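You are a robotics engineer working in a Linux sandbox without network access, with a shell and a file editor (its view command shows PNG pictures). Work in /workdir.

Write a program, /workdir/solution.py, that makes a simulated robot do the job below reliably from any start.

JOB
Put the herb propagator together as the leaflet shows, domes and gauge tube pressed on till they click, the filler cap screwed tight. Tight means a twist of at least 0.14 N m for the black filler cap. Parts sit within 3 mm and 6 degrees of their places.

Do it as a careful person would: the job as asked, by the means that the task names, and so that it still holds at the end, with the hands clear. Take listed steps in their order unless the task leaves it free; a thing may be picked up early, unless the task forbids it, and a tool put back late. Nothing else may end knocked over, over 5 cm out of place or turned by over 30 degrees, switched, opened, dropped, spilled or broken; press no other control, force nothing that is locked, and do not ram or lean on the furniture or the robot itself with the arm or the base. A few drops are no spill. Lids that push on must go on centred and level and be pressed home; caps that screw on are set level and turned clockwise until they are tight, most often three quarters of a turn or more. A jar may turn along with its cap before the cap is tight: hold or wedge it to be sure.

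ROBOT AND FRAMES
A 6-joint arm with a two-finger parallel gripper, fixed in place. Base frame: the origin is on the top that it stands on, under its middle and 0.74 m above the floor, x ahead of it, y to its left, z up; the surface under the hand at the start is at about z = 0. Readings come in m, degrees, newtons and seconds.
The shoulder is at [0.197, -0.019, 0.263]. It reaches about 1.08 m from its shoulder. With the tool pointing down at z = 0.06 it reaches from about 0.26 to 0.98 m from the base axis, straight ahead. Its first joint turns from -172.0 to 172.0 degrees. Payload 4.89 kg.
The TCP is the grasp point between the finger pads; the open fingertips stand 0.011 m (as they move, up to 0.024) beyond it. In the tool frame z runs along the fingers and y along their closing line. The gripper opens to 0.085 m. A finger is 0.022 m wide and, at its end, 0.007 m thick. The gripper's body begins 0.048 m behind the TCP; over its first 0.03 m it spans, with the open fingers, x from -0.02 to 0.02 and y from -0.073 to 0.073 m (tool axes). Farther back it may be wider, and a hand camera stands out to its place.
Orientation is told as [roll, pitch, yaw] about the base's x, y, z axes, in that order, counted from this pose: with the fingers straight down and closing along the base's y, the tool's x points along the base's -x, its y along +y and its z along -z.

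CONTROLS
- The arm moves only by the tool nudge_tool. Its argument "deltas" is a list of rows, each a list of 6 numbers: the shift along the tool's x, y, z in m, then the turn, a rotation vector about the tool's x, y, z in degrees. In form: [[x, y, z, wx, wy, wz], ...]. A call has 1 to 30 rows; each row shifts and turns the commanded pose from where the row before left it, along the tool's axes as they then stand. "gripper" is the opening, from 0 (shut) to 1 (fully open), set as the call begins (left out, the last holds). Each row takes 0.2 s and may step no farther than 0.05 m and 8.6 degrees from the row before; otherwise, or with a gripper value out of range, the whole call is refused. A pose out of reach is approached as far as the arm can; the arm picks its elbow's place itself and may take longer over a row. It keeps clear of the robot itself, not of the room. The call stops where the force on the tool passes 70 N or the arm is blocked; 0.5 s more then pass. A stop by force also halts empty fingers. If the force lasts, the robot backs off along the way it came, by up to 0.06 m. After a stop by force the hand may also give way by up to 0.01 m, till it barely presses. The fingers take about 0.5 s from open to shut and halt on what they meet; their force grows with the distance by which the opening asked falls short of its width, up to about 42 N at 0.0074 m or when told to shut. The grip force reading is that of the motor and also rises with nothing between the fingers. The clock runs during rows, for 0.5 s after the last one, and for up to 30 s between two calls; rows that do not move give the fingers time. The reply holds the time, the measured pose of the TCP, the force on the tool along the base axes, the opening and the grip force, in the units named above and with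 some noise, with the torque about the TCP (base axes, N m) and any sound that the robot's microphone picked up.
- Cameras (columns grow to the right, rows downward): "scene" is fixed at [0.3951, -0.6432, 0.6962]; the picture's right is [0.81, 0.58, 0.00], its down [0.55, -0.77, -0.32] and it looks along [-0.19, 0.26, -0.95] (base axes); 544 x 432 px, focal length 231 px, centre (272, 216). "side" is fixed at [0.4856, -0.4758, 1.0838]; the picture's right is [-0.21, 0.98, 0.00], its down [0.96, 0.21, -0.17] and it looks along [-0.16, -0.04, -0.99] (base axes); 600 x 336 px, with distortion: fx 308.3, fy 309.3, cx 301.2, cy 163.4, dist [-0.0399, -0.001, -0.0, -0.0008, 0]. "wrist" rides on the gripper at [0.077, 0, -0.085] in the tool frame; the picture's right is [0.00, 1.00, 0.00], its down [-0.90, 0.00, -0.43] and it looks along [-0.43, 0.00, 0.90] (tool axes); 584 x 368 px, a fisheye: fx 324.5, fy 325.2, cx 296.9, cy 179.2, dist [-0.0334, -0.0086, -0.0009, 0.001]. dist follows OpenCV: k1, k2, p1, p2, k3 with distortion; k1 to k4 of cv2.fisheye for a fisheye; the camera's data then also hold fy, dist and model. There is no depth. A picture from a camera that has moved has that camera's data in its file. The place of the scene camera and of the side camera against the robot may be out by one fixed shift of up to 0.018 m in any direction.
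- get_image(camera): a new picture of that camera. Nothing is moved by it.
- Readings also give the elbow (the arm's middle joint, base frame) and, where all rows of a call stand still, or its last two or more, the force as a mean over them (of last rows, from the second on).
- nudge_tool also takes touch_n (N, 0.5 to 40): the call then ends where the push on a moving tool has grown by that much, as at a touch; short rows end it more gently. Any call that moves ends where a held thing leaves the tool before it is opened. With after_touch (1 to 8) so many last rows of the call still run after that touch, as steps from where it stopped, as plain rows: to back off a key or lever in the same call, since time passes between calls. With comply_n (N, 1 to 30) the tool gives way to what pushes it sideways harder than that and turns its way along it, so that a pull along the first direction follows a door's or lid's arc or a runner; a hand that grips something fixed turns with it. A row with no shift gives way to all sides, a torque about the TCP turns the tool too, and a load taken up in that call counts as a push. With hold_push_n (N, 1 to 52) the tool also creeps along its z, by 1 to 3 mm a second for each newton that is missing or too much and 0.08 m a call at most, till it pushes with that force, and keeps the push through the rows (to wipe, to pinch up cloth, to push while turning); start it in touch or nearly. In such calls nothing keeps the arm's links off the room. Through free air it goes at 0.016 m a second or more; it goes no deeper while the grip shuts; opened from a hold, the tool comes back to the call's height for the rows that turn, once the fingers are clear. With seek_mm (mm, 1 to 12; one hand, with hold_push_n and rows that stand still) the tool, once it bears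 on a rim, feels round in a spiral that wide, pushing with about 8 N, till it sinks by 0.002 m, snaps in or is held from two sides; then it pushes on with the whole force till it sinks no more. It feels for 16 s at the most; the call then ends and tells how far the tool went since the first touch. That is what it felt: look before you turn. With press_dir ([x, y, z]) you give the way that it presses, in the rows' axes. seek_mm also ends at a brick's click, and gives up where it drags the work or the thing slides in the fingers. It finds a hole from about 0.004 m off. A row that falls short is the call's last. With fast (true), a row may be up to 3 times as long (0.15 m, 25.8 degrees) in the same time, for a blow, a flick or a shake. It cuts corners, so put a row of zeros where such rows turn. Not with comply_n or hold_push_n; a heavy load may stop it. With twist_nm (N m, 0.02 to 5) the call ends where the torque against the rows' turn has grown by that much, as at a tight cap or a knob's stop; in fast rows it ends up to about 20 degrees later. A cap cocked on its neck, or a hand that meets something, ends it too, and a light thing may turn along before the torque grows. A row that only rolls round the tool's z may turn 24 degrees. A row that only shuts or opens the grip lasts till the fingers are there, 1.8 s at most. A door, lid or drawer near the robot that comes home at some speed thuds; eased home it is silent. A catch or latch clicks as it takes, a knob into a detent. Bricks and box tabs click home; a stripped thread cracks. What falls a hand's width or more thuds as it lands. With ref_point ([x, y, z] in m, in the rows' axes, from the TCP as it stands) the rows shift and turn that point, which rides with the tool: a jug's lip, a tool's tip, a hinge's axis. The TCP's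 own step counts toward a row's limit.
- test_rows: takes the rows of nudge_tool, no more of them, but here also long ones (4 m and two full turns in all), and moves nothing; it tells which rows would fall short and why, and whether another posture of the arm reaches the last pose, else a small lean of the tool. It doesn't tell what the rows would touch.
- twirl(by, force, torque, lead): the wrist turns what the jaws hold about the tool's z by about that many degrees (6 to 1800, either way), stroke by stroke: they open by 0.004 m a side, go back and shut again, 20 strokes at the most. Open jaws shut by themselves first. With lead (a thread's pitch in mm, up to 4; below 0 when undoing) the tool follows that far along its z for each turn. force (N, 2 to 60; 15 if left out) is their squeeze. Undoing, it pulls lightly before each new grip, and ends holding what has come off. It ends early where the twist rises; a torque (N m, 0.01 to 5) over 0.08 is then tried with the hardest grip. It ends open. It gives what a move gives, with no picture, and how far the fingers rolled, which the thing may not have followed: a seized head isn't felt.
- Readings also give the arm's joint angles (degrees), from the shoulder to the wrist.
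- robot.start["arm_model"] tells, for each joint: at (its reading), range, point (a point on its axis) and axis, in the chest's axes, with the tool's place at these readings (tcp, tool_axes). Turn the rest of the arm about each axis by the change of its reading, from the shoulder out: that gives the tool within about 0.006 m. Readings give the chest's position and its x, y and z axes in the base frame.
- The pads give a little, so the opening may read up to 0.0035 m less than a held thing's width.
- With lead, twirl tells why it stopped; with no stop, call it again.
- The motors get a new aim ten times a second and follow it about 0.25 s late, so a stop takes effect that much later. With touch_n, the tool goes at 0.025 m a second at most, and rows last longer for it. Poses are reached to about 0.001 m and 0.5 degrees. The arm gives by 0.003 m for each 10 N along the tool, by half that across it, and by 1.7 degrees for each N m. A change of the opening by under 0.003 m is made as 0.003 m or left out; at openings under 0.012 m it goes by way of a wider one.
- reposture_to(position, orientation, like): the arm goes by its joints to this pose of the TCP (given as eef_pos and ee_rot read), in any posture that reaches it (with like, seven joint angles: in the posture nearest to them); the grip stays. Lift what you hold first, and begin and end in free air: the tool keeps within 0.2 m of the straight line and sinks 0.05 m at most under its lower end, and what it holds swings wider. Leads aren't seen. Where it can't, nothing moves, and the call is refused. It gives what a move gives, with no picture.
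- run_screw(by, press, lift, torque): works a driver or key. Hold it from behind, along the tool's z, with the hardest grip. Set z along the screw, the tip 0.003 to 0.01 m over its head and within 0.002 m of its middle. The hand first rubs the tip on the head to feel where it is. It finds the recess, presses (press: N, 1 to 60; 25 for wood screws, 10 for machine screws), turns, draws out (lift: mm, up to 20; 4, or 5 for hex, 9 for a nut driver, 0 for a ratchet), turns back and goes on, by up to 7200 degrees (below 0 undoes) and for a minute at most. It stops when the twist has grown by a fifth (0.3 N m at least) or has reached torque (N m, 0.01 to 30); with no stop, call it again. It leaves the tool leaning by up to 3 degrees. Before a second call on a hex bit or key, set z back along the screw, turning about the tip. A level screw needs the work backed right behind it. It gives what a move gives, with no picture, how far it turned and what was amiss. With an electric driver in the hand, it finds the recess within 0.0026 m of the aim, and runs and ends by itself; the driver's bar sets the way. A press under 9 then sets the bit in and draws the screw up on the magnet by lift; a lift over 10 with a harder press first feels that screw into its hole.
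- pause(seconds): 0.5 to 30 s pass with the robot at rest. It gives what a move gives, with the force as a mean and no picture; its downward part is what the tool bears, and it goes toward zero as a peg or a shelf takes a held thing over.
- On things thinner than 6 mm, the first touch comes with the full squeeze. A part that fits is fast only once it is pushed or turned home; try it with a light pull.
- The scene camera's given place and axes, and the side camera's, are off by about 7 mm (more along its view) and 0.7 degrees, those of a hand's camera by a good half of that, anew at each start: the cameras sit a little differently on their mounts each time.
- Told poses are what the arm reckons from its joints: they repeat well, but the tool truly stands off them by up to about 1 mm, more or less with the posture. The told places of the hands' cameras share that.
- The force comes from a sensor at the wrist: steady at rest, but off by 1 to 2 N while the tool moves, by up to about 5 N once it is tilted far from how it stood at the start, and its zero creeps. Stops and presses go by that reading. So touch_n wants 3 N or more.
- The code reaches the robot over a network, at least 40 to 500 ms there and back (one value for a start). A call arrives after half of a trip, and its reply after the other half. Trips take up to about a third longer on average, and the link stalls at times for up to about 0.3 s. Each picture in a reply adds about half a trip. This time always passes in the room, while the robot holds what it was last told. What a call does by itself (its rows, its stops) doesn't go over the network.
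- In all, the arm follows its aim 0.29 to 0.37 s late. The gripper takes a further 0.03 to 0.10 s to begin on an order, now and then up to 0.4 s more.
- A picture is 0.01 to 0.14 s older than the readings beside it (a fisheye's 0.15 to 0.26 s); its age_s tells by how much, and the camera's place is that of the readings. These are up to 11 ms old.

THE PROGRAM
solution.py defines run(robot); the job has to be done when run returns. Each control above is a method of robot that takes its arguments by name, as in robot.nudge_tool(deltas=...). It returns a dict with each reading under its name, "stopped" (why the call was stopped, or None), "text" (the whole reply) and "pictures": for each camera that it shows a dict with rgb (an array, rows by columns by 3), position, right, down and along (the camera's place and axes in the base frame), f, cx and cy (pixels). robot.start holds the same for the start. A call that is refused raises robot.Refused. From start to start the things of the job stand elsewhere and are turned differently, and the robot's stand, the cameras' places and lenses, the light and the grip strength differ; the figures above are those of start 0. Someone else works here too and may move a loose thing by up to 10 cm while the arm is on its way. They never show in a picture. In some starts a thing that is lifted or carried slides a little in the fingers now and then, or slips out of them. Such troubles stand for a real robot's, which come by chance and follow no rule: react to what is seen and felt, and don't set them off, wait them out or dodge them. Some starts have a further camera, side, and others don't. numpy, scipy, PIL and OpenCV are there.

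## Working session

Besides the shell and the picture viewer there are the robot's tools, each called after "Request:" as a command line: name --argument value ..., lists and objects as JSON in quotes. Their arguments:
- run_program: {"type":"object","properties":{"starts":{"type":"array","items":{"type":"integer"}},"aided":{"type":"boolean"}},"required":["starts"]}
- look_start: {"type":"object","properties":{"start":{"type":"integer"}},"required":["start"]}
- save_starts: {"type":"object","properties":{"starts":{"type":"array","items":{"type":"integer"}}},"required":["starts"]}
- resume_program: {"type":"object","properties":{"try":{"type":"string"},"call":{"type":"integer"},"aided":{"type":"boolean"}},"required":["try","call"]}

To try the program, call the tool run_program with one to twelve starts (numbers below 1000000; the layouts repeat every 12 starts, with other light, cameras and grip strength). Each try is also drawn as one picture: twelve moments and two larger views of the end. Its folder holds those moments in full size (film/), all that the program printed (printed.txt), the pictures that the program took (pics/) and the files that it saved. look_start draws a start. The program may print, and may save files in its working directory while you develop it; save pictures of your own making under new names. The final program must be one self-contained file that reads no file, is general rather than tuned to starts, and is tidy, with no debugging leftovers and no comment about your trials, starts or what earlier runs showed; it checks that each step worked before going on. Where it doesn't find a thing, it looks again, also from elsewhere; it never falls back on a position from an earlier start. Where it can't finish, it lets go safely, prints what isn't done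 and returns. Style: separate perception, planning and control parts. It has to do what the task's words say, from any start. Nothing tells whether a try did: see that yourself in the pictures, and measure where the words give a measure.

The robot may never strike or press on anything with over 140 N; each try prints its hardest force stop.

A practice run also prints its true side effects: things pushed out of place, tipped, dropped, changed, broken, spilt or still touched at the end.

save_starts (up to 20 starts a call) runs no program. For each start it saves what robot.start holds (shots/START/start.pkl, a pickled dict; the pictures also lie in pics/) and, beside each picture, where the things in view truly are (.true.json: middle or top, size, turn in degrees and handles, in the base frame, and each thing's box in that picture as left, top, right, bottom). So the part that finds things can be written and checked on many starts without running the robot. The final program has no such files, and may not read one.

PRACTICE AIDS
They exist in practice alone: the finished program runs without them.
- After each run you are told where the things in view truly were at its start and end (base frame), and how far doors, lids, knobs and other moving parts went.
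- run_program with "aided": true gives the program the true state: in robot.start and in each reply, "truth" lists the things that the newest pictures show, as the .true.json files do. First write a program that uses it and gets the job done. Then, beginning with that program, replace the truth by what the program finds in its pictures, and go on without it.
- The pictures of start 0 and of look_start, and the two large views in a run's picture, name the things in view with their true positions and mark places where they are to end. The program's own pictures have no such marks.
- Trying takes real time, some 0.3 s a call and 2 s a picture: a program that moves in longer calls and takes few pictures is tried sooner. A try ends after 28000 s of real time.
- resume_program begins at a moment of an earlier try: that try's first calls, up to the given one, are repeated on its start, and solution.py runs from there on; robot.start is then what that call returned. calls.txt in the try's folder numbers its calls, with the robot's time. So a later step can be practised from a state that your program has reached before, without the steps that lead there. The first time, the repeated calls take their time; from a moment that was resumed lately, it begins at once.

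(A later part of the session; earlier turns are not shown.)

```bash
cd /workdir && cat src/3_perception.py
```

```text
# ======================================================================================================
# Perception
# ======================================================================================================

# Each material spans a line, from pale to deep, in the plane of log(R / G) and log(G / B).
HUES = {WOOD: ((0.135, 0.18), (0.27, 0.48)), PALE: ((-0.07, -0.08), (0.05, 0.07)),
        GREEN: ((-0.12, 0.09), (-0.65, 0.4)), BLUE: ((-0.22, -0.17), (-0.6, -0.35)),
        YELLOW: ((0.16, 0.44), (0.28, 1.6)), ORANGE: ((0.36, 0.28), (0.7, 1.3)), RED: ((0.5, 0.12), (1.4, 0.7))}
WOOD_HUE = np.float32([0.18, 0.25])
PLAN_PIXEL, PLAN_REACH = 0.002, 0.8


def classify_colours(rgb):
    """Names the material at each pixel, with the wooden top as the reference for cast and brightness."""
    log = np.log(cv2.GaussianBlur(rgb.astype(np.float32), (0, 0), 0.7) + 8)
    hue, light = log[..., :2] - log[..., 1:], log.mean(2)
    woody = (hue[..., 0] > 0.08) & (hue[..., 0] < 0.32) & (hue[..., 1] > np.maximum(0.13, 0.9 * hue[..., 0]))
    woody &= light > 4.55
    wood, level = (np.median(hue[woody], 0), np.median(light[woody])) if woody.mean() > 0.02 else (WOOD_HUE, 5.0)
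    white = (wood - WOOD_HUE) / 2
    for radius in (0.09, 0.05):
        near = (np.linalg.norm(hue - white, axis=2) < radius) & (light > level - 0.2)
        white = (hue[near].sum(0) + 200 * white) / (near.sum() + 200)
    hue = np.float32((hue - white) * np.clip(np.linalg.norm(WOOD_HUE) / np.linalg.norm(wood - white), 0.85, 1.2))
    gaps = []
    for pale, deep in np.float32(list(HUES.values())):
        share = np.clip((hue - pale) @ (deep - pale) / ((deep - pale) ** 2).sum(), 0, 1)
        gaps.append(((hue - pale - share[..., None] * (deep - pale)) ** 2).sum(2))
    labels = np.uint8(list(HUES))[np.argmin(gaps, 0)]
    # Sheen bleaches the wood, so grey is told from it by the warmth of the wood nearby.
    warmth = hue @ unit(WOOD_HUE)
    plain = (labels == WOOD) | (labels == PALE)
    bare = np.float32(plain & (warmth > 0.1))
    nearby = (cv2.blur(warmth * bare, (61, 61)) + 0.003) / (cv2.blur(bare, (61, 61)) + 0.01)
    labels[plain] = np.where(warmth > np.minimum(0.55 * nearby, 0.155), WOOD, PALE)[plain]
    labels[(labels == PALE) & (light < level - 0.3)] = DARK
    labels[plain & (light < level - 0.9)] = DARK
    return labels


class View:
    """A picture and the camera that took it. The camera's axes are right, down and along."""

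    def __init__(self, picture, mount=np.eye(4), opening=None):
        self.picture, self.mount, self.opening = picture, mount, opening
        self.height, self.width = picture["rgb"].shape[:2]
        self.told = shift(*picture["position"])
        axes = np.array([picture[name] for name in ("right", "down", "along")]).T
        self.told[:3, :3] = Rotation.from_matrix(axes).as_matrix()

    @property
    def camera(self):
        return self.told @ self.mount

    @property
    def eye(self):
        return self.camera[:3, 3]

    def project(self, points):
        """The pixels of points; those behind the camera land far outside the picture."""
        x, y, z = np.moveaxis(carry(inverse(self.camera), points), -1, 0)
        lens, off_axis = self.picture.get("dist"), np.maximum(np.hypot(x, y), 1e-9)
        if self.picture.get("model") == "fisheye":
            angle = np.arctan2(off_axis, z)
            radius = angle * np.polyval([*lens[3::-1], 1], angle ** 2)
        else:
            radius = off_axis / np.maximum(z, 1e-6)
            if lens is not None:
                radius = radius * np.polyval([lens[4], lens[1], lens[0], 1], np.minimum(radius, 2) ** 2)
        scale = np.where(z > 0.1 * off_axis, radius, 10) / off_axis
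        focal = self.picture["f"], self.picture.get("fy", self.picture["f"])
        return np.stack([x * scale, y * scale], -1) * focal + (self.picture["cx"], self.picture["cy"])

    @cached_property
    def blind(self):
        """The pixels that show the fingers or the picture's border."""
        mask = np.ones((self.height, self.width), np.uint8)
        mask[3:-3, 3:-3] = 0
        if self.opening is not None:
            balls = hand_balls(round(self.opening, 3))
            centres = carry(self.told @ inverse(CAMERA_IN_TOOL), balls[:, :3])
            sizes = 1.3 * balls[:, 3] * self.picture["f"] / np.linalg.norm(centres - self.eye, axis=1) + 3
            for (column, row), size in zip(self.project(centres), sizes):
                cv2.circle(mask, (int(column), int(row)), int(size), 1, -1)
        return mask

    def shows(self, points):
        column, row = np.moveaxis(self.project(points).round().astype(int), -1, 0)
        return self.blind[row.clip(0, self.height - 1), column.clip(0, self.width - 1)] == 0

    @cached_property
    def tones(self):
        lab = cv2.cvtColor(self.picture["rgb"].astype(np.float32) / 255, cv2.COLOR_RGB2Lab)
        return cv2.GaussianBlur(lab, (0, 0), 0.7) * np.float32([1, 2, 2])

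    @cached_property
    def plan(self):
        return Plan(self)


class Plan:
    """A picture's materials, cast onto the table top as seen from the camera."""

    def __init__(self, view):
        self.eye = view.eye.copy()
        reach = min(PLAN_REACH, 2.2 * self.eye[2])
        self.origin = self.eye[:2] - reach
        ticks = np.arange(0, 2 * reach, PLAN_PIXEL)
        x, y = np.meshgrid(self.origin[0] + ticks, self.origin[1] + ticks)
        pixels = view.project(np.stack([x, y, 0 * x], -1)).astype(np.float32)
        labels = np.where(view.blind, HIDDEN, classify_colours(view.picture["rgb"])).astype(np.uint8)
        self.labels = cv2.remap(labels, pixels, None, cv2.INTER_NEAREST, borderValue=HIDDEN)

    def cast(self, points):
        """The plan's pixels behind points."""
        drop = self.eye[2] / np.maximum(self.eye[2] - points[..., 2:], 0.12 * self.eye[2])
        return (self.eye[:2] + (points[..., :2] - self.eye[:2]) * drop - self.origin) / PLAN_PIXEL

    def place(self, pixel, height):
        """The point at this height that is seen against a pixel of the plan."""
        ground = self.origin + np.asarray(pixel) * PLAN_PIXEL
        return ground + (self.eye[:2] - ground) * height / self.eye[2]

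    def without(self, things):
        """The materials, with all that these things cover marked as hidden."""
        labels = self.labels.copy()
        for thing in things:
            for solid in [solid for solid, _ in thing.shape.paint] or thing.shape.solids:
                hull = cv2.convexHull(self.cast(carry(thing.pose, solid.corners)).round().astype(np.int32))
                cv2.fillConvexPoly(labels, hull, HIDDEN)
                cv2.polylines(labels, [hull], True, HIDDEN, 3)
        return labels


def window(labels, low, size):
    """A part of a plan, hidden where it runs over the border."""
    move = np.float32([[1, 0, -low[0]], [0, 1, -low[1]]])
    return cv2.warpAffine(labels, move, tuple(map(int, size)), flags=cv2.INTER_NEAREST, borderValue=HIDDEN)


def match_colours(plan, labels, shape, pose, reach):
    """Slides the shape's coloured silhouette over the plan. Returns the best agreement (0 to 1) and pose."""
    stride = 1 + int(shape.radius / 0.07)
    pieces = [(carry(pose, solid.corners), colours) for solid, colours in shape.paint]
    pieces.sort(key=lambda piece: piece[0][:, 2].mean())
    hulls = [plan.cast(corners) / stride for corners, _ in pieces]
    low = np.floor(np.min([hull.min(0) for hull in hulls], 0)) - 5
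    size = (np.max([hull.max(0) for hull in hulls], 0) - low + 6).astype(int)
    groups = list({colours for _, colours in pieces})
    drawing = np.zeros(size[::-1], np.uint8)
    for hull, (_, colours) in zip(hulls, pieces):
        points = cv2.convexHull(((hull - low) * 8).round().astype(np.int32))
        cv2.fillConvexPoly(drawing, points, 1 + groups.index(colours), shift=3)
    body = np.uint8(drawing > 0)
    surround = cv2.dilate(body, np.ones((9, 9))) - cv2.dilate(body, np.ones((3, 3)))
    slack = int(reach / PLAN_PIXEL / stride) + 1
    seen = window(labels, (low - slack) * stride, (size + 2 * slack) * stride)[::stride, ::stride]
    visible = np.float32(seen != HIDDEN)

    def share(values, mask, doubt):
        """The mean of the values under the mask; hidden pixels count a little, at the doubtful value."""
        mask = np.float32(mask)
        known = cv2.matchTemplate(visible, mask, cv2.TM_CCORR)
        unknown = 0.35 * (mask.sum() - known)
        return (cv2.matchTemplate(np.float32(values), mask, cv2.TM_CCORR) + doubt * unknown) / (known + unknown)

    masks = [(colours, drawing == 1 + index) for index, colours in enumerate(groups) if colours]
    masks = [(colours, mask) for colours, mask in masks if mask.sum() > 3]
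    inside = np.average([share(np.isin(seen, colours), mask, 0.0) for colours, mask in masks], 0,
                        [mask.sum() ** 0.25 for _, mask in masks])
    apart = np.where(seen == WOOD, 1.0, 0.5) * ~np.isin(seen, (*shape.paint[0][1], HIDDEN))
    scores = inside * share(apart, surround, 0.6)
    row, column = np.unravel_index(scores.argmax(), scores.shape)
    height = np.mean([corners[:, 2].mean() for corners, _ in pieces[:1]])
    offset = (np.array([column, row]) - slack) * stride * PLAN_PIXEL * (1 - height / plan.eye[2])
    return float(scores[row, column]), shift(*offset) @ pose


def match_turned(plan, labels, shape, attitude, place, reach, floor=0.0):
    """The best match of a shape that lies near a place, over all its headings."""
    if shape.spin == 0 and lean(attitude) < 1:
        return match_colours(plan, labels, shape, shape.resting(attitude, *place, floor), reach)
    step = 10 if shape.radius > 0.07 else 15
    best = max((match_colours(plan, labels, shape, shape.resting(turn(z=angle) @ attitude, *place, floor), reach)
                for angle in range(0, 360 // max(shape.spin, 1), step)), key=lambda match: match[0])
    for angle in (step / 2, step / 4, step / 8):
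        centre = shift(*carry(best[1], shape.middle))
        turned = [centre @ turn(z=sign * angle) @ inverse(centre) @ best[1] for sign in (-1, 0, 1)]
        best = max((match_colours(plan, labels, shape, pose, 0.15 * shape.radius) for pose in turned),
                   key=lambda match: match[0])
    return best


def colour_spots(plan, labels, shape, count):
    """Places where the shape's key colour stands out in a patch of about its size."""
    solid, colours = shape.paint[0]
    spread = np.sqrt(np.prod(np.ptp(solid.corners, axis=0)[:2])) / PLAN_PIXEL / 2 / 2.5
    mask = cv2.resize(np.float32(labels == colours[0]), None, fx=0.5, fy=0.5, interpolation=cv2.INTER_AREA)
    strength = cv2.GaussianBlur(mask, (0, 0), spread) - cv2.GaussianBlur(mask, (0, 0), 2.2 * spread)
    peaks = np.argwhere((strength == cv2.dilate(strength, np.ones((int(3 * spread) | 1,) * 2))) & (strength > 0.05))
    peaks = peaks[np.argsort(-strength[tuple(peaks.T)])]
    height = solid.corners[:, 2].mean()
    return [plan.place(2 * peak[::-1] + 0.5, height) for peak in peaks[:count]]


def colour_agreement(sights, shape, pose):
    """How well the plans bear out a shape at a pose (0 to 1), the near and clear ones counting most."""
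    points, scores, weights = carry(pose, shape.surface), [0.0], [1e-3]
    for plan, labels in sights:
        pixels = np.float32(plan.cast(points))[None]
        shown = np.mean(cv2.remap(labels, pixels, None, cv2.INTER_NEAREST, borderValue=HIDDEN) != HIDDEN)
        if shown > 0.2:
            scores.append(match_colours(plan, labels, shape, pose, 0.006 + 0.03 * shape.radius)[0])
            weights.append(shown ** 2 / np.sum((plan.eye - points.mean(0)) ** 2))
    return np.average(scores, weights=weights)


def detect(views, shape, known, attitudes, near=None, reach=np.inf, floor=0.0):
    """Matches (agreement, pose) of a shape in the views, the best first and one for each place."""
    sights, matches = [(view.plan, view.plan.without(known)) for view in views], []
    for plan, labels in sights:
        spots = colour_spots(plan, labels, shape, 20)
        spots = [spot for spot in spots if near is None or np.linalg.norm(spot - near[:2]) < reach + shape.radius]
        for spot, attitude in product(spots[:3 if shape.radius > 0.12 else 8], attitudes):
            score, pose = match_turned(plan, labels, shape, attitude, spot, 0.75 * shape.radius, floor)
            if score > 0.15:
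                matches.append((colour_agreement(sights, shape, pose), pose))
    found = []
    for agreement, pose in sorted(matches, key=lambda match: -match[0]):
        middle = carry(pose, shape.middle)
        if all(np.linalg.norm(middle - carry(other, shape.middle)) > shape.radius for _, other in found):
            found.append((agreement, pose))
    return found


def in_sight(points, eye, things):
    """Which points no thing hides from the eye."""
    steps = np.r_[np.arange(1.5, 20, 1.5), np.arange(20, 100, 4), np.arange(100, 400, 12)] * MM
    lengths = np.linalg.norm(eye - points, axis=1)
    rays = points[:, None] + np.minimum(steps, lengths[:, None])[..., None] * unit(eye - points)[:, None]
    free = np.ones(len(points), bool)
    for thing in things:
        free[free] = thing.distance(rays[free], 0.0).min(1, initial=1.0) > -0.4 * MM
    return free


class Trace:
    """How strongly a picture shows an edge at each offset across points of a thing's predicted outline."""
    STEP = 0.5

    def __init__(self, view, thing, others, reach):
        eye = carry(inverse(thing.pose), view.eye)
        lines = [line for solid in thing.shape.edges for line in solid.outline(eye)]
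        edge_count = sum(len(points) for points, _ in lines)
        for radius, height in thing.shape.bands:
            points, outward = thing.shape.solids[0].circle(radius * MM, height * MM, 40)
            facing = (unit(eye - points) * outward).sum(1) > 0.25
            lines.append((points[facing], np.cross((0, 0, 1), outward[facing])))
        points = carry(thing.pose, np.concatenate([points for points, _ in lines]))
        ways = np.concatenate([ways for _, ways in lines]) @ thing.pose[:3, :3].T
        wanted = view.shows(points)
        wanted[wanted] = in_sight(points[wanted], view.eye, [thing] + [other for other in others if other is not thing])
        self.points, self.is_band = points[wanted], (np.arange(len(points)) >= edge_count)[wanted]
        pixels = view.project(self.points)
        along = unit(view.project(self.points + 1e-4 * ways[wanted]) - pixels)
        across = along[:, ::-1] * (-1, 1)
        self.gradient = np.stack([((view.project(self.points + step) - pixels) * across).sum(1) / 1e-5
                                  for step in 1e-5 * np.eye(3)], 1)
        self.offsets = np.arange(-reach, reach + self.STEP, self.STEP)
        self.strength = np.zeros((len(pixels), len(self.offsets)))
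        if len(pixels):
            self.measure(view, pixels, along, across)

    def measure(self, view, pixels, along, across):
        offsets = np.r_[self.offsets[0] - self.STEP * np.arange(4, 0, -1), self.offsets,
                        self.offsets[-1] + self.STEP * np.arange(1, 5)]
        grid = pixels[:, None] + offsets[:, None] * across[:, None]
        tones = np.mean([cv2.remap(view.tones, np.float32(grid + step * along[:, None]), None, cv2.INTER_CUBIC,
                                   borderMode=cv2.BORDER_REPLICATE) for step in (-2, -1, 0, 1, 2)], 0)
        steps = np.linalg.norm(tones[:, 6:-2] - tones[:, 2:-6], axis=2)
        dips = np.maximum(np.minimum(tones[:, 8:, 0], tones[:, :-8, 0]) - tones[:, 4:-4, 0], 0)
        self.strength = np.where(self.is_band[:, None], 2 * dips, steps)

    def jacobian(self, frame):
        """How many pixels each point moves across its edge as the thing shifts and turns in this frame."""
        torque = np.cross(self.points - frame[:3, 3], self.gradient) * np.radians(1)
        return np.hstack([self.gradient @ frame[:3, :3], torque @ frame[:3, :3]])


def solve_edges(traces, jacobian, spread, used):
    """The step that lays the outlines onto the pictures' edges, and the share of each trace that agrees.

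    spread is how far each unknown may be off, and used how far it has been moved already.
    """
    offsets, strength = traces[0].offsets, np.concatenate([trace.strength for trace in traces])
    votes = strength ** 2 / (strength ** 2 + 8.0 ** 2)
    rows, random = np.arange(len(strength)), np.random.default_rng(0)
    scaled, step = jacobian * spread, np.zeros(len(spread))
    used = used / np.maximum(spread, 1e-12)
    width = min(1.0, 0.6 * offsets[-1] / max(np.sqrt((scaled ** 2).sum(1).mean()), 1e-9))
    for narrowing in (1.0, 0.5, 0.25):
        trials = step + width * narrowing * np.vstack([0 * step, random.normal(size=(600, len(step)))])
        columns = ((trials @ scaled.T - offsets[0]) / Trace.STEP).round().astype(int)
        gains = votes[rows, columns.clip(0, len(offsets) - 1)] * ((columns >= 0) & (columns < len(offsets)))
        step = trials[(gains.sum(1) - 0.004 * len(rows) * ((trials + used) ** 2).sum(1)).argmax()]
    before, peak, after = strength[:, :-2], strength[:, 1:-1], strength[:, 2:]
    is_peak = (peak >= before) & (peak > after) & (peak > 3.0)
    places = offsets[1:-1] + Trace.STEP * 0.5 * (before - after) / np.minimum(before - 2 * peak + after, -1e-6)
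    for scale in (1.5, 1.0, 0.7, 0.5, 0.5):
        misses = places - (scaled @ step)[:, None]
        trust = is_peak * votes[:, 1:-1] / (1 + (misses / scale) ** 2) ** 2
        chosen = trust.argmax(1)
        miss, weight = misses[rows, chosen] * is_peak[rows, chosen], trust[rows, chosen] / 1.0 ** 2
        normal = scaled.T @ (scaled * weight[:, None]) + np.eye(len(step))
        step = step + np.linalg.solve(normal, scaled.T @ (weight * miss) - step - used)
    agrees = is_peak[rows, chosen] & (abs(miss) < 1.1)
    return step * spread, np.split(agrees, np.cumsum([len(trace.points) for trace in traces])[:-1])


@dataclass
class Group:
    """Things that move as one, and how far they may be off along and about the axes of a frame."""
    things: list
    frame: np.ndarray
    spread: tuple


def fit_edges(views, groups, others, mount_spread=(0,) * 6, reaches=(10, 4, 3)):
    """Moves the groups, and if asked the camera on its mount, onto the edges that the views show.

    Returns for each thing how many of its outline's points were in sight and what share met an edge.
    """
    spread = np.concatenate([group.spread for group in groups] + [mount_spread]).astype(float)
    used, support = np.zeros(len(spread)), {}
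    for reach in reaches:
        traces, blocks, owners = [], [], []
        for view, (index, group) in product(views, enumerate(groups)):
            for thing in group.things:
                trace = Trace(view, thing, others, reach)
                block = np.zeros((len(trace.points), len(spread)))
                block[:, 6 * index:6 * index + 6] = trace.jacobian(group.frame)
                block[:, -6:] = -trace.jacobian(view.camera)
                traces.append(trace)
                blocks.append(block)
                owners.append(thing)
        if sum(map(len, blocks)) < 8:
            return {thing: (0, 0.0) for thing in owners}
        step, agreements = solve_edges(traces, np.vstack(blocks), spread, used)
        used += step
        for index, group in enumerate(groups):
            move = group.frame @ displacement(step[6 * index:6 * index + 6]) @ inverse(group.frame)
            group.frame = move @ group.frame
            for thing in group.things:
                thing.pose = move @ thing.pose
        for view in views:
            view.mount = view.mount @ displacement(step[-6:])
        for thing in owners:
            hits = np.concatenate([hit for hit, owner in zip(agreements, owners) if owner is thing])
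            support[thing] = len(hits), hits.sum() / max(len(hits), 1)
    return support
```

```bash
cd /workdir && cat src/4_planning.py src/5_control.py dev/mech.py dev/surv.py dev/lib.py dev/debug.py dev/build.sh
```

```text
# ======================================================================================================
# Planning
# ======================================================================================================

FIRST_JOINT = np.array([0.06, 0, 0.263])
UPPER_ARM, FOREARM, SIDE_STEP, WRIST_LINK, HAND_LENGTH = 0.425, 0.392, 0.134, 0.1, 0.242
JOINT_RANGE = np.array([(-166, -90, 16, -60, -165, -171), (166, 105, 159, 265, 165, 171)])
LINK_BALLS = [np.array([(0, 0.145, z, 0.07) for z in np.linspace(0, UPPER_ARM, 9)]),
              np.array([(0, y, share * FOREARM, 0.066 - 0.014 * share)
                        for share in np.linspace(0, 1, 11) for y in (-0.005 - 0.02 * share, 0.03)]),
              np.array([(0, -0.06, 0, 0.052)] + [(0, 0, z, 0.052) for z in (-0.02, 0.02, 0.06, 0.105)])]
ROW_LENGTH, ROW_ANGLE = 0.045, 8.0
APPROACH = 0.08                     # how far the hand stands back from a part to look at it
TRAVEL_HEIGHT = 0.085               # hand and load pass over anything that stands loose on the top


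def link_frames(joints):
    """The poses of the upper arm, the forearm, the wrist and the tool."""
    base, shoulder, elbow, pitch, sway, roll = joints
    upper = shift(*FIRST_JOINT) @ turn(z=base) @ turn(y=shoulder)
    fore = upper @ shift(z=UPPER_ARM) @ turn(y=elbow)
    wrist = fore @ shift(y=SIDE_STEP, z=FOREARM) @ turn(y=90 - pitch)
    tool = wrist @ shift(z=WRIST_LINK) @ turn(y=90) @ turn(x=sway - 90) @ turn(z=roll) @ shift(z=HAND_LENGTH)
    return upper, fore, wrist, tool


def solve_joints(tool):
    """The joint angles, with the elbow up, that bring the tool to a pose; None if there are none."""
    wrist = carry(tool, (0, 0, -HAND_LENGTH)) - FIRST_JOINT
    if np.hypot(*wrist[:2]) < SIDE_STEP + 0.02:
        return None
    base = heading(wrist) - np.degrees(np.arcsin(SIDE_STEP / np.hypot(*wrist[:2])))
    across, _, fingers = (turn(z=-base) @ tool)[:3, :3].T
    link = unit(np.array([-fingers[2], 0, fingers[0]]))
    out, _, up = carry(turn(z=-base), wrist) - WRIST_LINK * link
    cosine = (out ** 2 + up ** 2 - UPPER_ARM ** 2 - FOREARM ** 2) / (2 * UPPER_ARM * FOREARM)
    if abs(cosine) > 1:
        return None
    elbow = np.degrees(np.arccos(cosine))
    shoulder = heading((up, out)) - heading((UPPER_ARM + FOREARM * cosine, FOREARM * np.sqrt(1 - cosine ** 2)))
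    pitch = shoulder + elbow + heading(link[::2])
    roll = heading((-across @ link, across @ np.cross(link, fingers)))
    joints = np.array([(base + 180) % 360 - 180, shoulder, elbow, pitch, np.degrees(np.arccos(fingers[1])), roll])
    return joints if (joints >= JOINT_RANGE[0]).all() and (joints <= JOINT_RANGE[1]).all() else None


def placed(pose, balls):
    return np.column_stack([carry(pose, balls[:, :3]), balls[:, 3]])


def least_gap(balls, obstacles):
    return min((thing.distance(balls[:, :3], 0.09) - balls[:, 3]).min() for thing in obstacles)


def robot_gap(tools, opening, obstacles):
    """The least room round the hand and the arm over these poses of the tool; below 0 if one is out of reach."""
    hand, arm, own = [], [], 1.0
    for tool in tools:
        joints = solve_joints(tool)
        if joints is None:
            return -1.0
        upper, fore, wrist = (placed(frame, balls) for frame, balls in zip(link_frames(joints), LINK_BALLS))
        body = placed(tool, WRIST_BALLS)
        own = min(own, (np.linalg.norm(body[:, None, :3] - upper[:, :3], axis=2) - body[:, 3:] - upper[:, 3]).min())
        hand += [placed(tool, hand_balls(round(opening, 3))), body]
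        arm += [upper[3:], fore, wrist]
    balls = np.concatenate(hand + arm)
    return min(own, least_gap(balls, obstacles), (balls[:, 2] - balls[:, 3]).min())


@dataclass
class Load:
    """A thing in the fingers."""
    thing: Thing
    in_tool: np.ndarray

    def gap(self, tools, obstacles):
        points = np.concatenate([carry(tool @ self.in_tool, self.thing.shape.surface) for tool in tools])
        return least_gap(np.column_stack([points, np.zeros(len(points))]), obstacles)


def straight_line(start, end, length=ROW_LENGTH, angle=ROW_ANGLE):
    """Poses, a row apart, from one pose (left out) to another."""
    step, (distance, swing) = difference(start, end), separation(start, end)
    count = 1 + int(max(distance / length, swing / angle))
    return [start @ displacement(step * index / count) for index in range(1, count + 1)]


def joint_line(start, end):
    """Poses, a row apart, along which all joints turn evenly; None if an end is out of reach."""
    first, last = solve_joints(start), solve_joints(end)
    if first is None or last is None:
        return None
    poses, share = [start], 0.0
    while share < 1:
        step = 1 - share
        while True:
            pose = link_frames(first + (share + step) * (last - first))[-1]
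            excess = max(np.divide(separation(poses[-1], pose), (ROW_LENGTH, ROW_ANGLE)))
            if excess <= 1 and step * abs(last - first).max() < 12:
                break
            step /= max(1.03 * excess, 1.1)
        poses.append(pose)
        share += step + 1e-9
    return poses[1:]


def plan_route(start, end, opening, obstacles, load=None):
    """The lowest way between two poses that keeps well clear of everything: legs of poses, or None."""
    def gap(poses):
        return min(robot_gap(poses, opening, obstacles), load.gap(poses, obstacles) if load else 1.0)

    def raised(pose, height, pull):
        lowest = carry(pose, hand_balls(round(opening, 3))[:, :3])[:, 2].min()
        if load:
            lowest = min(lowest, carry(pose @ load.in_tool, load.thing.shape.corners)[:, 2].min())
        outward = pose[:2, 3] - FIRST_JOINT[:2]
        return shift(*pull * (0.55 * unit(outward) - outward), max(0.0, height - lowest)) @ pose

    near_ends = min(0.012, 0.7 * gap([start]), 0.7 * gap([end]))
    for height, pull in product(TRAVEL_HEIGHT + np.array([0, 0.025, 0.05, 0.08, 0.12, 0.17, 0.25, 0.33]), (0, 0.25, 0.6)):
        first, last = raised(start, height, pull), raised(end, height, pull)
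        middle = joint_line(first, last)
        if middle is None or gap([first] + middle) < 0.012:
            continue
        rise, fall = straight_line(start, first, 0.03), straight_line(last, end, 0.03)
        if gap(rise + fall) >= near_ends:
            return [rise, middle, fall]
    return None


@dataclass(eq=False)
class Grip:
    pose: np.ndarray                # of the tool, in the part's frame
    width: float
    cost: float                     # how much less sure it is than the best one


def grips(frame, width, depth, tilts, cost=0.0):
    """Grips that close along a frame's y, lean about it and reach a depth past its origin (millimetres)."""
    reach = shift(z=depth * MM - fingertip(width * MM))
    return [Grip(frame @ TOOL_DOWN @ turn(y=tilt) @ reach, width * MM, cost) for tilt in tilts]


LEANS = (0, 10, -10, 20, -20, 30, -30, 45, -45, 60, -60, 90, -90)
GRIPS = {
    WICK: [grip for x, depth in product((0, 30, -30, 60, -60), (8, 5))
           for grip in grips(shift(x * MM, 0, 18.5 * MM), 34, depth, LEANS[:5], abs(x) / 60 + (8 - depth) / 3)],
    FLOAT: grips(shift(z=56 * MM), 6, 9, LEANS),
    DECK: [grip for side in (90, -90) for grip in grips(shift(7.5 * MM, 0, 19 * MM) @ turn(z=side), 29, 12, [0])],
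    TUBE: grips(shift(z=30 * MM), 24.6, 4, LEANS[5:]) + grips(shift(z=50 * MM), 24.6, 16, LEANS[:1])
    + grips(shift(z=24 * MM) @ turn(x=90), 50, 3, [0]),
    CAP: grips(shift(z=11 * MM), 35.6, 6, LEANS[:5]) + grips(shift(z=11 * MM), 35.6, 1, LEANS[5:]),
    DOME: grips(shift(z=57 * MM), 14, 4.5, LEANS[:3]) + grips(shift(z=58 * MM), 14, 2, LEANS[3:]),
    **{shape: grips(shift(z=46.5 * MM), 56, 4, LEANS) for shape in POTS.values()},
}
REACHING_ROOM, RELEASE_ROOM = 0.018, 0.007          # how much wider than the part the fingers open


def standing_back(tool):
    return tool @ shift(z=-APPROACH)


def rate_holds(part, pose, grip, room, obstacles):
    """The ways (cost, tool) in which the hand can hold a part that stands at a pose, the cheapest first."""
    rated = []
    for likeness in part.shape.likenesses:
        tool = pose @ likeness @ grip.pose
        slant, joints = lean(tool @ TOOL_DOWN), solve_joints(tool)
        if slant > 62 or joints is None:
            continue
        poses = [tool, tool @ shift(z=-0.025), standing_back(tool)]
        gap = min(robot_gap(poses, min(grip.width + room, FULL_OPENING), obstacles),
                  robot_gap(poses[:1], grip.width, obstacles))
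        if gap > 0.0008:
            rated.append((grip.cost + (slant / 25) ** 2 + slant / 50 + 0.004 / min(gap, 0.02) + (joints[5] / 200) ** 2, tool))
    return sorted(rated, key=lambda hold: hold[0])


def nearest_likeness(shape, goal, pose):
    """Of all poses in which the shape looks as it does at the goal, the one nearest to a pose."""
    relative = inverse(goal) @ pose
    angle = heading((relative[0, 0] + relative[1, 1], relative[1, 0] - relative[0, 1]))
    if shape.spin:
        angle = round(angle * shape.spin / 360) * 360 / shape.spin
    return goal @ turn(z=angle)


# ======================================================================================================
# Control
# ======================================================================================================

class Arm:
    """Moves the hand and keeps the latest readings. The aim is the pose that the arm was last told."""

    def __init__(self, robot):
        self.robot = robot
        self.note(robot.start)
        self.aim = self.pose

    def note(self, reply):
        roll, pitch, yaw = reply["ee_rot"]
        self.pose = shift(*reply["eef_pos"]) @ turn(z=yaw) @ turn(y=pitch) @ turn(x=roll) @ TOOL_DOWN
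        self.width, self.force = reply["width"], np.array(reply["contact_force"])
        self.reply = reply

    def rows(self, poses):
        return [difference(start, end).tolist() for start, end in zip([self.aim] + poses, poses)]

    def send(self, poses, **options):
        """Runs through poses that lie a row apart. Returns why it was stopped, or None."""
        for first in range(0, len(poses), 30):
            batch = poses[first:first + 30]
            self.note(self.robot.nudge_tool(deltas=self.rows(batch), **options))
            distance, angle = separation(self.pose, batch[-1])
            on_course = not self.reply["stopped"] and distance < 0.004 and angle < 2
            self.aim = batch[-1] if on_course else self.pose
            if not on_course:
                return self.reply["stopped"] or "fell short"
        return None
KEYS='stopped,text,t,eef_pos,ee_rot,contact_force,ft_torque,width,finger_force,joint angles,elbow,chest position,chest axes,pictures,truth'.split(',')
def run(robot):
    arm = Arm(robot)
    def snap(n):
        pic = robot.get_image(camera='wrist')['pictures']['wrist']
        pickle.dump({'pic': pic, 'tool': arm.pose, 'width': arm.width}, open(n + '.pkl', 'wb'))
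    def say(n, full=False):
        print(n, fmt(arm.pose), 'aim-meas', (difference(arm.pose, arm.aim) * [1e3, 1e3, 1e3, 1, 1, 1]).round(2), 'F', arm.force, 'w %.4f' % arm.width, arm.reply['finger_force'], arm.reply['stopped'])
        if full: print('   TEXT:', ' | '.join(x for x in arm.reply['text'].split(' | ') if not x.startswith(('t:','eef','ee_','contact','width','finger','joint a','elbow','chest')))+str({k:v for k,v in arm.reply.items() if k not in KEYS}))
    def truth(n):
        for t in robot.get_image(camera='wrist')['truth']:
            if any(k in t['name'] for k in n.split()): print('    T', t['name'], t['centre'], t['yaw'], t['tilt'])
    def line(p, **k): return arm.send(straight_line(arm.aim, p) + [p], **k)
    def grip(w): arm.send([arm.aim] * 3, gripper=float(np.clip(w / .085, 0, 1)))
    T = lambda n, s, x, y, h=0: Thing(n, s, shift(x * MM, y * MM) @ turn(z=h))
    tr, dk, wk, fl = T('trough', TROUGH, 259.7, -521.7, 91.22), T('deck', DECK, 140.65, -518.4, 90.09), T('wick', WICK, 54.5, -845.5, -61.3), T('float', FLOAT, 200.6, -294.1)
    tu = Thing('tube', TUBE, TUBE.resting(turn(z=66.4) @ turn(y=90), .5245, -.4066))
    po, do = T('pot', POTS[ORANGE], 368.3, -583.5), T('dome', DOME, 436.8, -391.4)
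    lf = Thing('leaflet', LEAFLET, shift(-.048, -.51) @ turn(z=6) @ shift(.0965))
    rest = [T('p', POTS[BLUE], 418, -852), T('p', POTS[YELLOW], 168, -860), T('d', DOME, 185, -171), T('d', DOME, 293, -247)]
    things = [STAND, lf, tr, dk, wk, fl, tu, po, do] + rest
    def travel(p, w, load=None):
        legs = plan_route(arm.aim, p, w, [t for t in things if not load or t is not load.thing], load)
        print('route', [len(l) for l in legs], arm.send([q for l in legs for q in l + l[-1:]], **({} if load else {'gripper': w / .085})))
    def transfer(part, goal, hover):
        obs = [t for t in things if t is not part]
        opts = []
        for g in GRIPS[part.shape]:
            a = rate_holds(part, part.pose, g, REACHING_ROOM, obs)
            b = a and rate_holds(part, goal, g, RELEASE_ROOM, obs)
            if a and b: opts.append((a[0][0] + 1.2 * b[0][0], g, a[0][1], b[0][1]))
        c, g, pick, place = min(opts, key=lambda o: o[0])
        print('==', part.name, len(opts), c, fmt(pick), fmt(place))
        travel(standing_back(pick), g.width + REACHING_ROOM); say('pre'); snap(part.name + '_pre')
        line(pick, touch_n=8); say('at', part is wk)
        grip(g.width - .008); say('gripped', part is wk); snap(part.name + '_grip')
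        load = Load(part, inverse(pick) @ part.pose)
        line(standing_back(pick)); say('lifted')
        travel(shift(z=hover) @ place, g.width, load); say('hover'); snap(part.name + '_hover')
        line(shift(z=.015) @ place); say('near'); snap(part.name + '_near')
        line(shift(z=-.005) @ place, touch_n=5); say('touch', True); print('   height over seat', (arm.pose[2, 3] - place[2, 3]) * 1000)
        arm.send([arm.aim] * 3); say('still'); 
        part.pose = goal
        return g, place
    def release(part, g):
        grip(g.width + RELEASE_ROOM); say('open')
        a = arm.aim; line(standing_back(a)); say('back'); snap(part.name + '_done'); truth(part.name + ' trough')
    wk.pose = tr.pose @ shift(z=.0055); fl.pose = tr.pose @ shift(.135, 0, .0055); dk.pose = shift(.1538, -.4976) @ turn(z=90.1)
    ca = T('cap', CAP, 109.7, -304.5); things.append(ca)
    dk.pose = tr.pose @ shift(.0285, 0, .046); tu.pose = dk.pose @ shift(.1065, 0, .0056)
    line(arm.aim @ turn(z=-100), gripper=.045 / .085)
    grip(0); arm.send([arm.aim] * 3); t0 = arm.reply['ft_torque'][2]; say('grip')
    line(arm.aim @ turn(z=140) @ shift(z=.001))
    for k in range(40):
        arm.send([arm.aim @ turn(z=2.5)] * 2)
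        print(140 + 2.5 * (k + 1), round(heading(arm.pose[:3, 0]), 1), round(arm.reply['ft_torque'][2] - t0, 3), arm.force[2], arm.reply.get('heard'), [(t['yaw']) for t in arm.reply['truth'] if 'cap' in t['name'] or 'trough' in t['name']])
        if k % 4 == 3: truth('cap trough')
        if arm.reply['ft_torque'][2] - t0 > 0.9 or arm.reply.get('heard'): break
def run(robot):
    arm = Arm(robot)
    def snap(n):
        pic = robot.get_image(camera='wrist')['pictures']['wrist']
        pickle.dump({'pic': pic, 'tool': arm.pose, 'width': arm.width}, open(n + '.pkl', 'wb'))
    views = [View(p, opening=.085 if c == 'wrist' else None) for c, p in robot.start['pictures'].items()]
    c = detect(views, TROUGH, [STAND], [np.eye(4)])[0][1][:2, 3]
    up = shift(z=.37 - arm.pose[2, 3]) @ arm.pose
    arm.send(straight_line(arm.aim, up))
    base = solve_joints(shift(*c, .37) @ TOOL_DOWN @ turn(z=-heading(c)))[0]
    rolls = [-135, -45, 45, 135]
    if solve_joints(arm.pose)[5] > 0: rolls.reverse()
    for k, roll in enumerate(rolls):
        p = shift(*c, .37) @ turn(z=base - roll) @ TOOL_DOWN
        r = arm.send(joint_line(arm.aim, p) + [p] * 2); snap('s%d' % k)
        if r: print(r)
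    for k, roll in enumerate(rolls[::-1]):
        p = shift(*c, .17) @ turn(z=base - roll) @ TOOL_DOWN
        r = arm.send(joint_line(arm.aim, p) + [p] * 2); snap('c%d' % k)
        if r: print(r)
import glob,pickle,json,os,time,sys
for _f in sorted(glob.glob('/workdir/src/[1-6]_*.py')): exec(compile(open(_f).read(),_f,'exec'))
np.set_printoptions(precision=4,suppress=True,linewidth=160)
PAL=np.array([[150,190,220],[255,255,255],[30,30,30],[0,150,0],[255,60,0],[0,255,255],[0,110,255],[0,0,220],[90,90,90]],np.uint8)
def loadpic(f):
    p=json.load(open(f[:-4]+'.json')); p['rgb']=cv2.imread(f)[:,:,::-1].copy(); return p
def overlay(view,things,others=None,sc=2,blind=False):
    im=cv2.resize(view.picture['rgb'][:,:,::-1],None,fx=sc,fy=sc,interpolation=cv2.INTER_CUBIC)
    if blind:
        c,_=cv2.findContours(cv2.resize(view.blind,None,fx=sc,fy=sc),cv2.RETR_LIST,cv2.CHAIN_APPROX_SIMPLE); cv2.drawContours(im,c,-1,(255,255,0),1)
    for t in things:
        tr=Trace(view,t,things if others is None else others,2)
        for u in view.project(tr.points): cv2.circle(im,tuple((((u+0.5)*sc-0.5)*16).astype(int).tolist()),14,(255,0,255),-1,cv2.LINE_AA,4)
    return im
KINDS={'green herb trough':TROUGH,'cream pot deck':DECK,'felt wick bar':WICK,'red float':FLOAT,'clear gauge tube':TUBE,'black filler cap':CAP,'clear dome':DOME,'orange basil pot':POTS[ORANGE],'yellow thyme pot':POTS[YELLOW],'blue mint pot':POTS[BLUE]}
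def truth(s):
    T={(t['name'],tuple(np.round(t['centre'],2))):t for k in range(s%12,40,12) for f in glob.glob(f'/workdir/shots/{k}/pics/*.true.json') for t in json.load(open(f))['things']}
    out=[]
    for t in T.values():
        if not any(o['name']==t['name'] and np.linalg.norm(np.subtract(o['centre'],t['centre']))<0.02 for o in out): out.append(t)
    return out
LEAF={0:(-.065,-.505,92),1:(.52,-.563,-180),2:(-.211,.619,91),3:(-.064,-.47,90),4:(.515,-.437,175),6:(.52,-.564,-180),7:(-.048,-.51,96),8:(-.082,-.678,132),9:(-.064,-.52,90),10:(-.025,-.465,89),11:(-.06,-.471,92)}
def LV(f,mount=np.eye(4)):
    d=pickle.load(open(f,'rb')); return View(d['pic'],mount,d['width'])
def miss(thing,s):
    if thing.pose is None: return None
    if thing.shape is LEAFLET:
        if s%12 not in LEAF: return 0
        return 1000*np.linalg.norm(carry(thing.pose,(-.094,0,0))[:2]-LEAF[s%12][:2])
    return 1000*min(np.linalg.norm(thing.middle[:2]-t['centre'][:2]) for t in truth(s) if KINDS.get(t['name']) is thing.shape)


# ---- debugging
import pickle, time
np.set_printoptions(precision=4, suppress=True, linewidth=200)
def fmt(p):
    return '(%.1f %.1f %.1f | h%.2f lean%.2f)' % (*(p[:3, 3] * 1000), heading(p[:3, 0]), min(lean(p), 180 - lean(p)))
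#!/bin/bash
cd /workdir; cat src/[1-6]_*.py > solution.py
for x in "$@"; do cat dev/$x.py >> solution.py; done
python3 -m py_compile solution.py && rm -rf __pycache__
```

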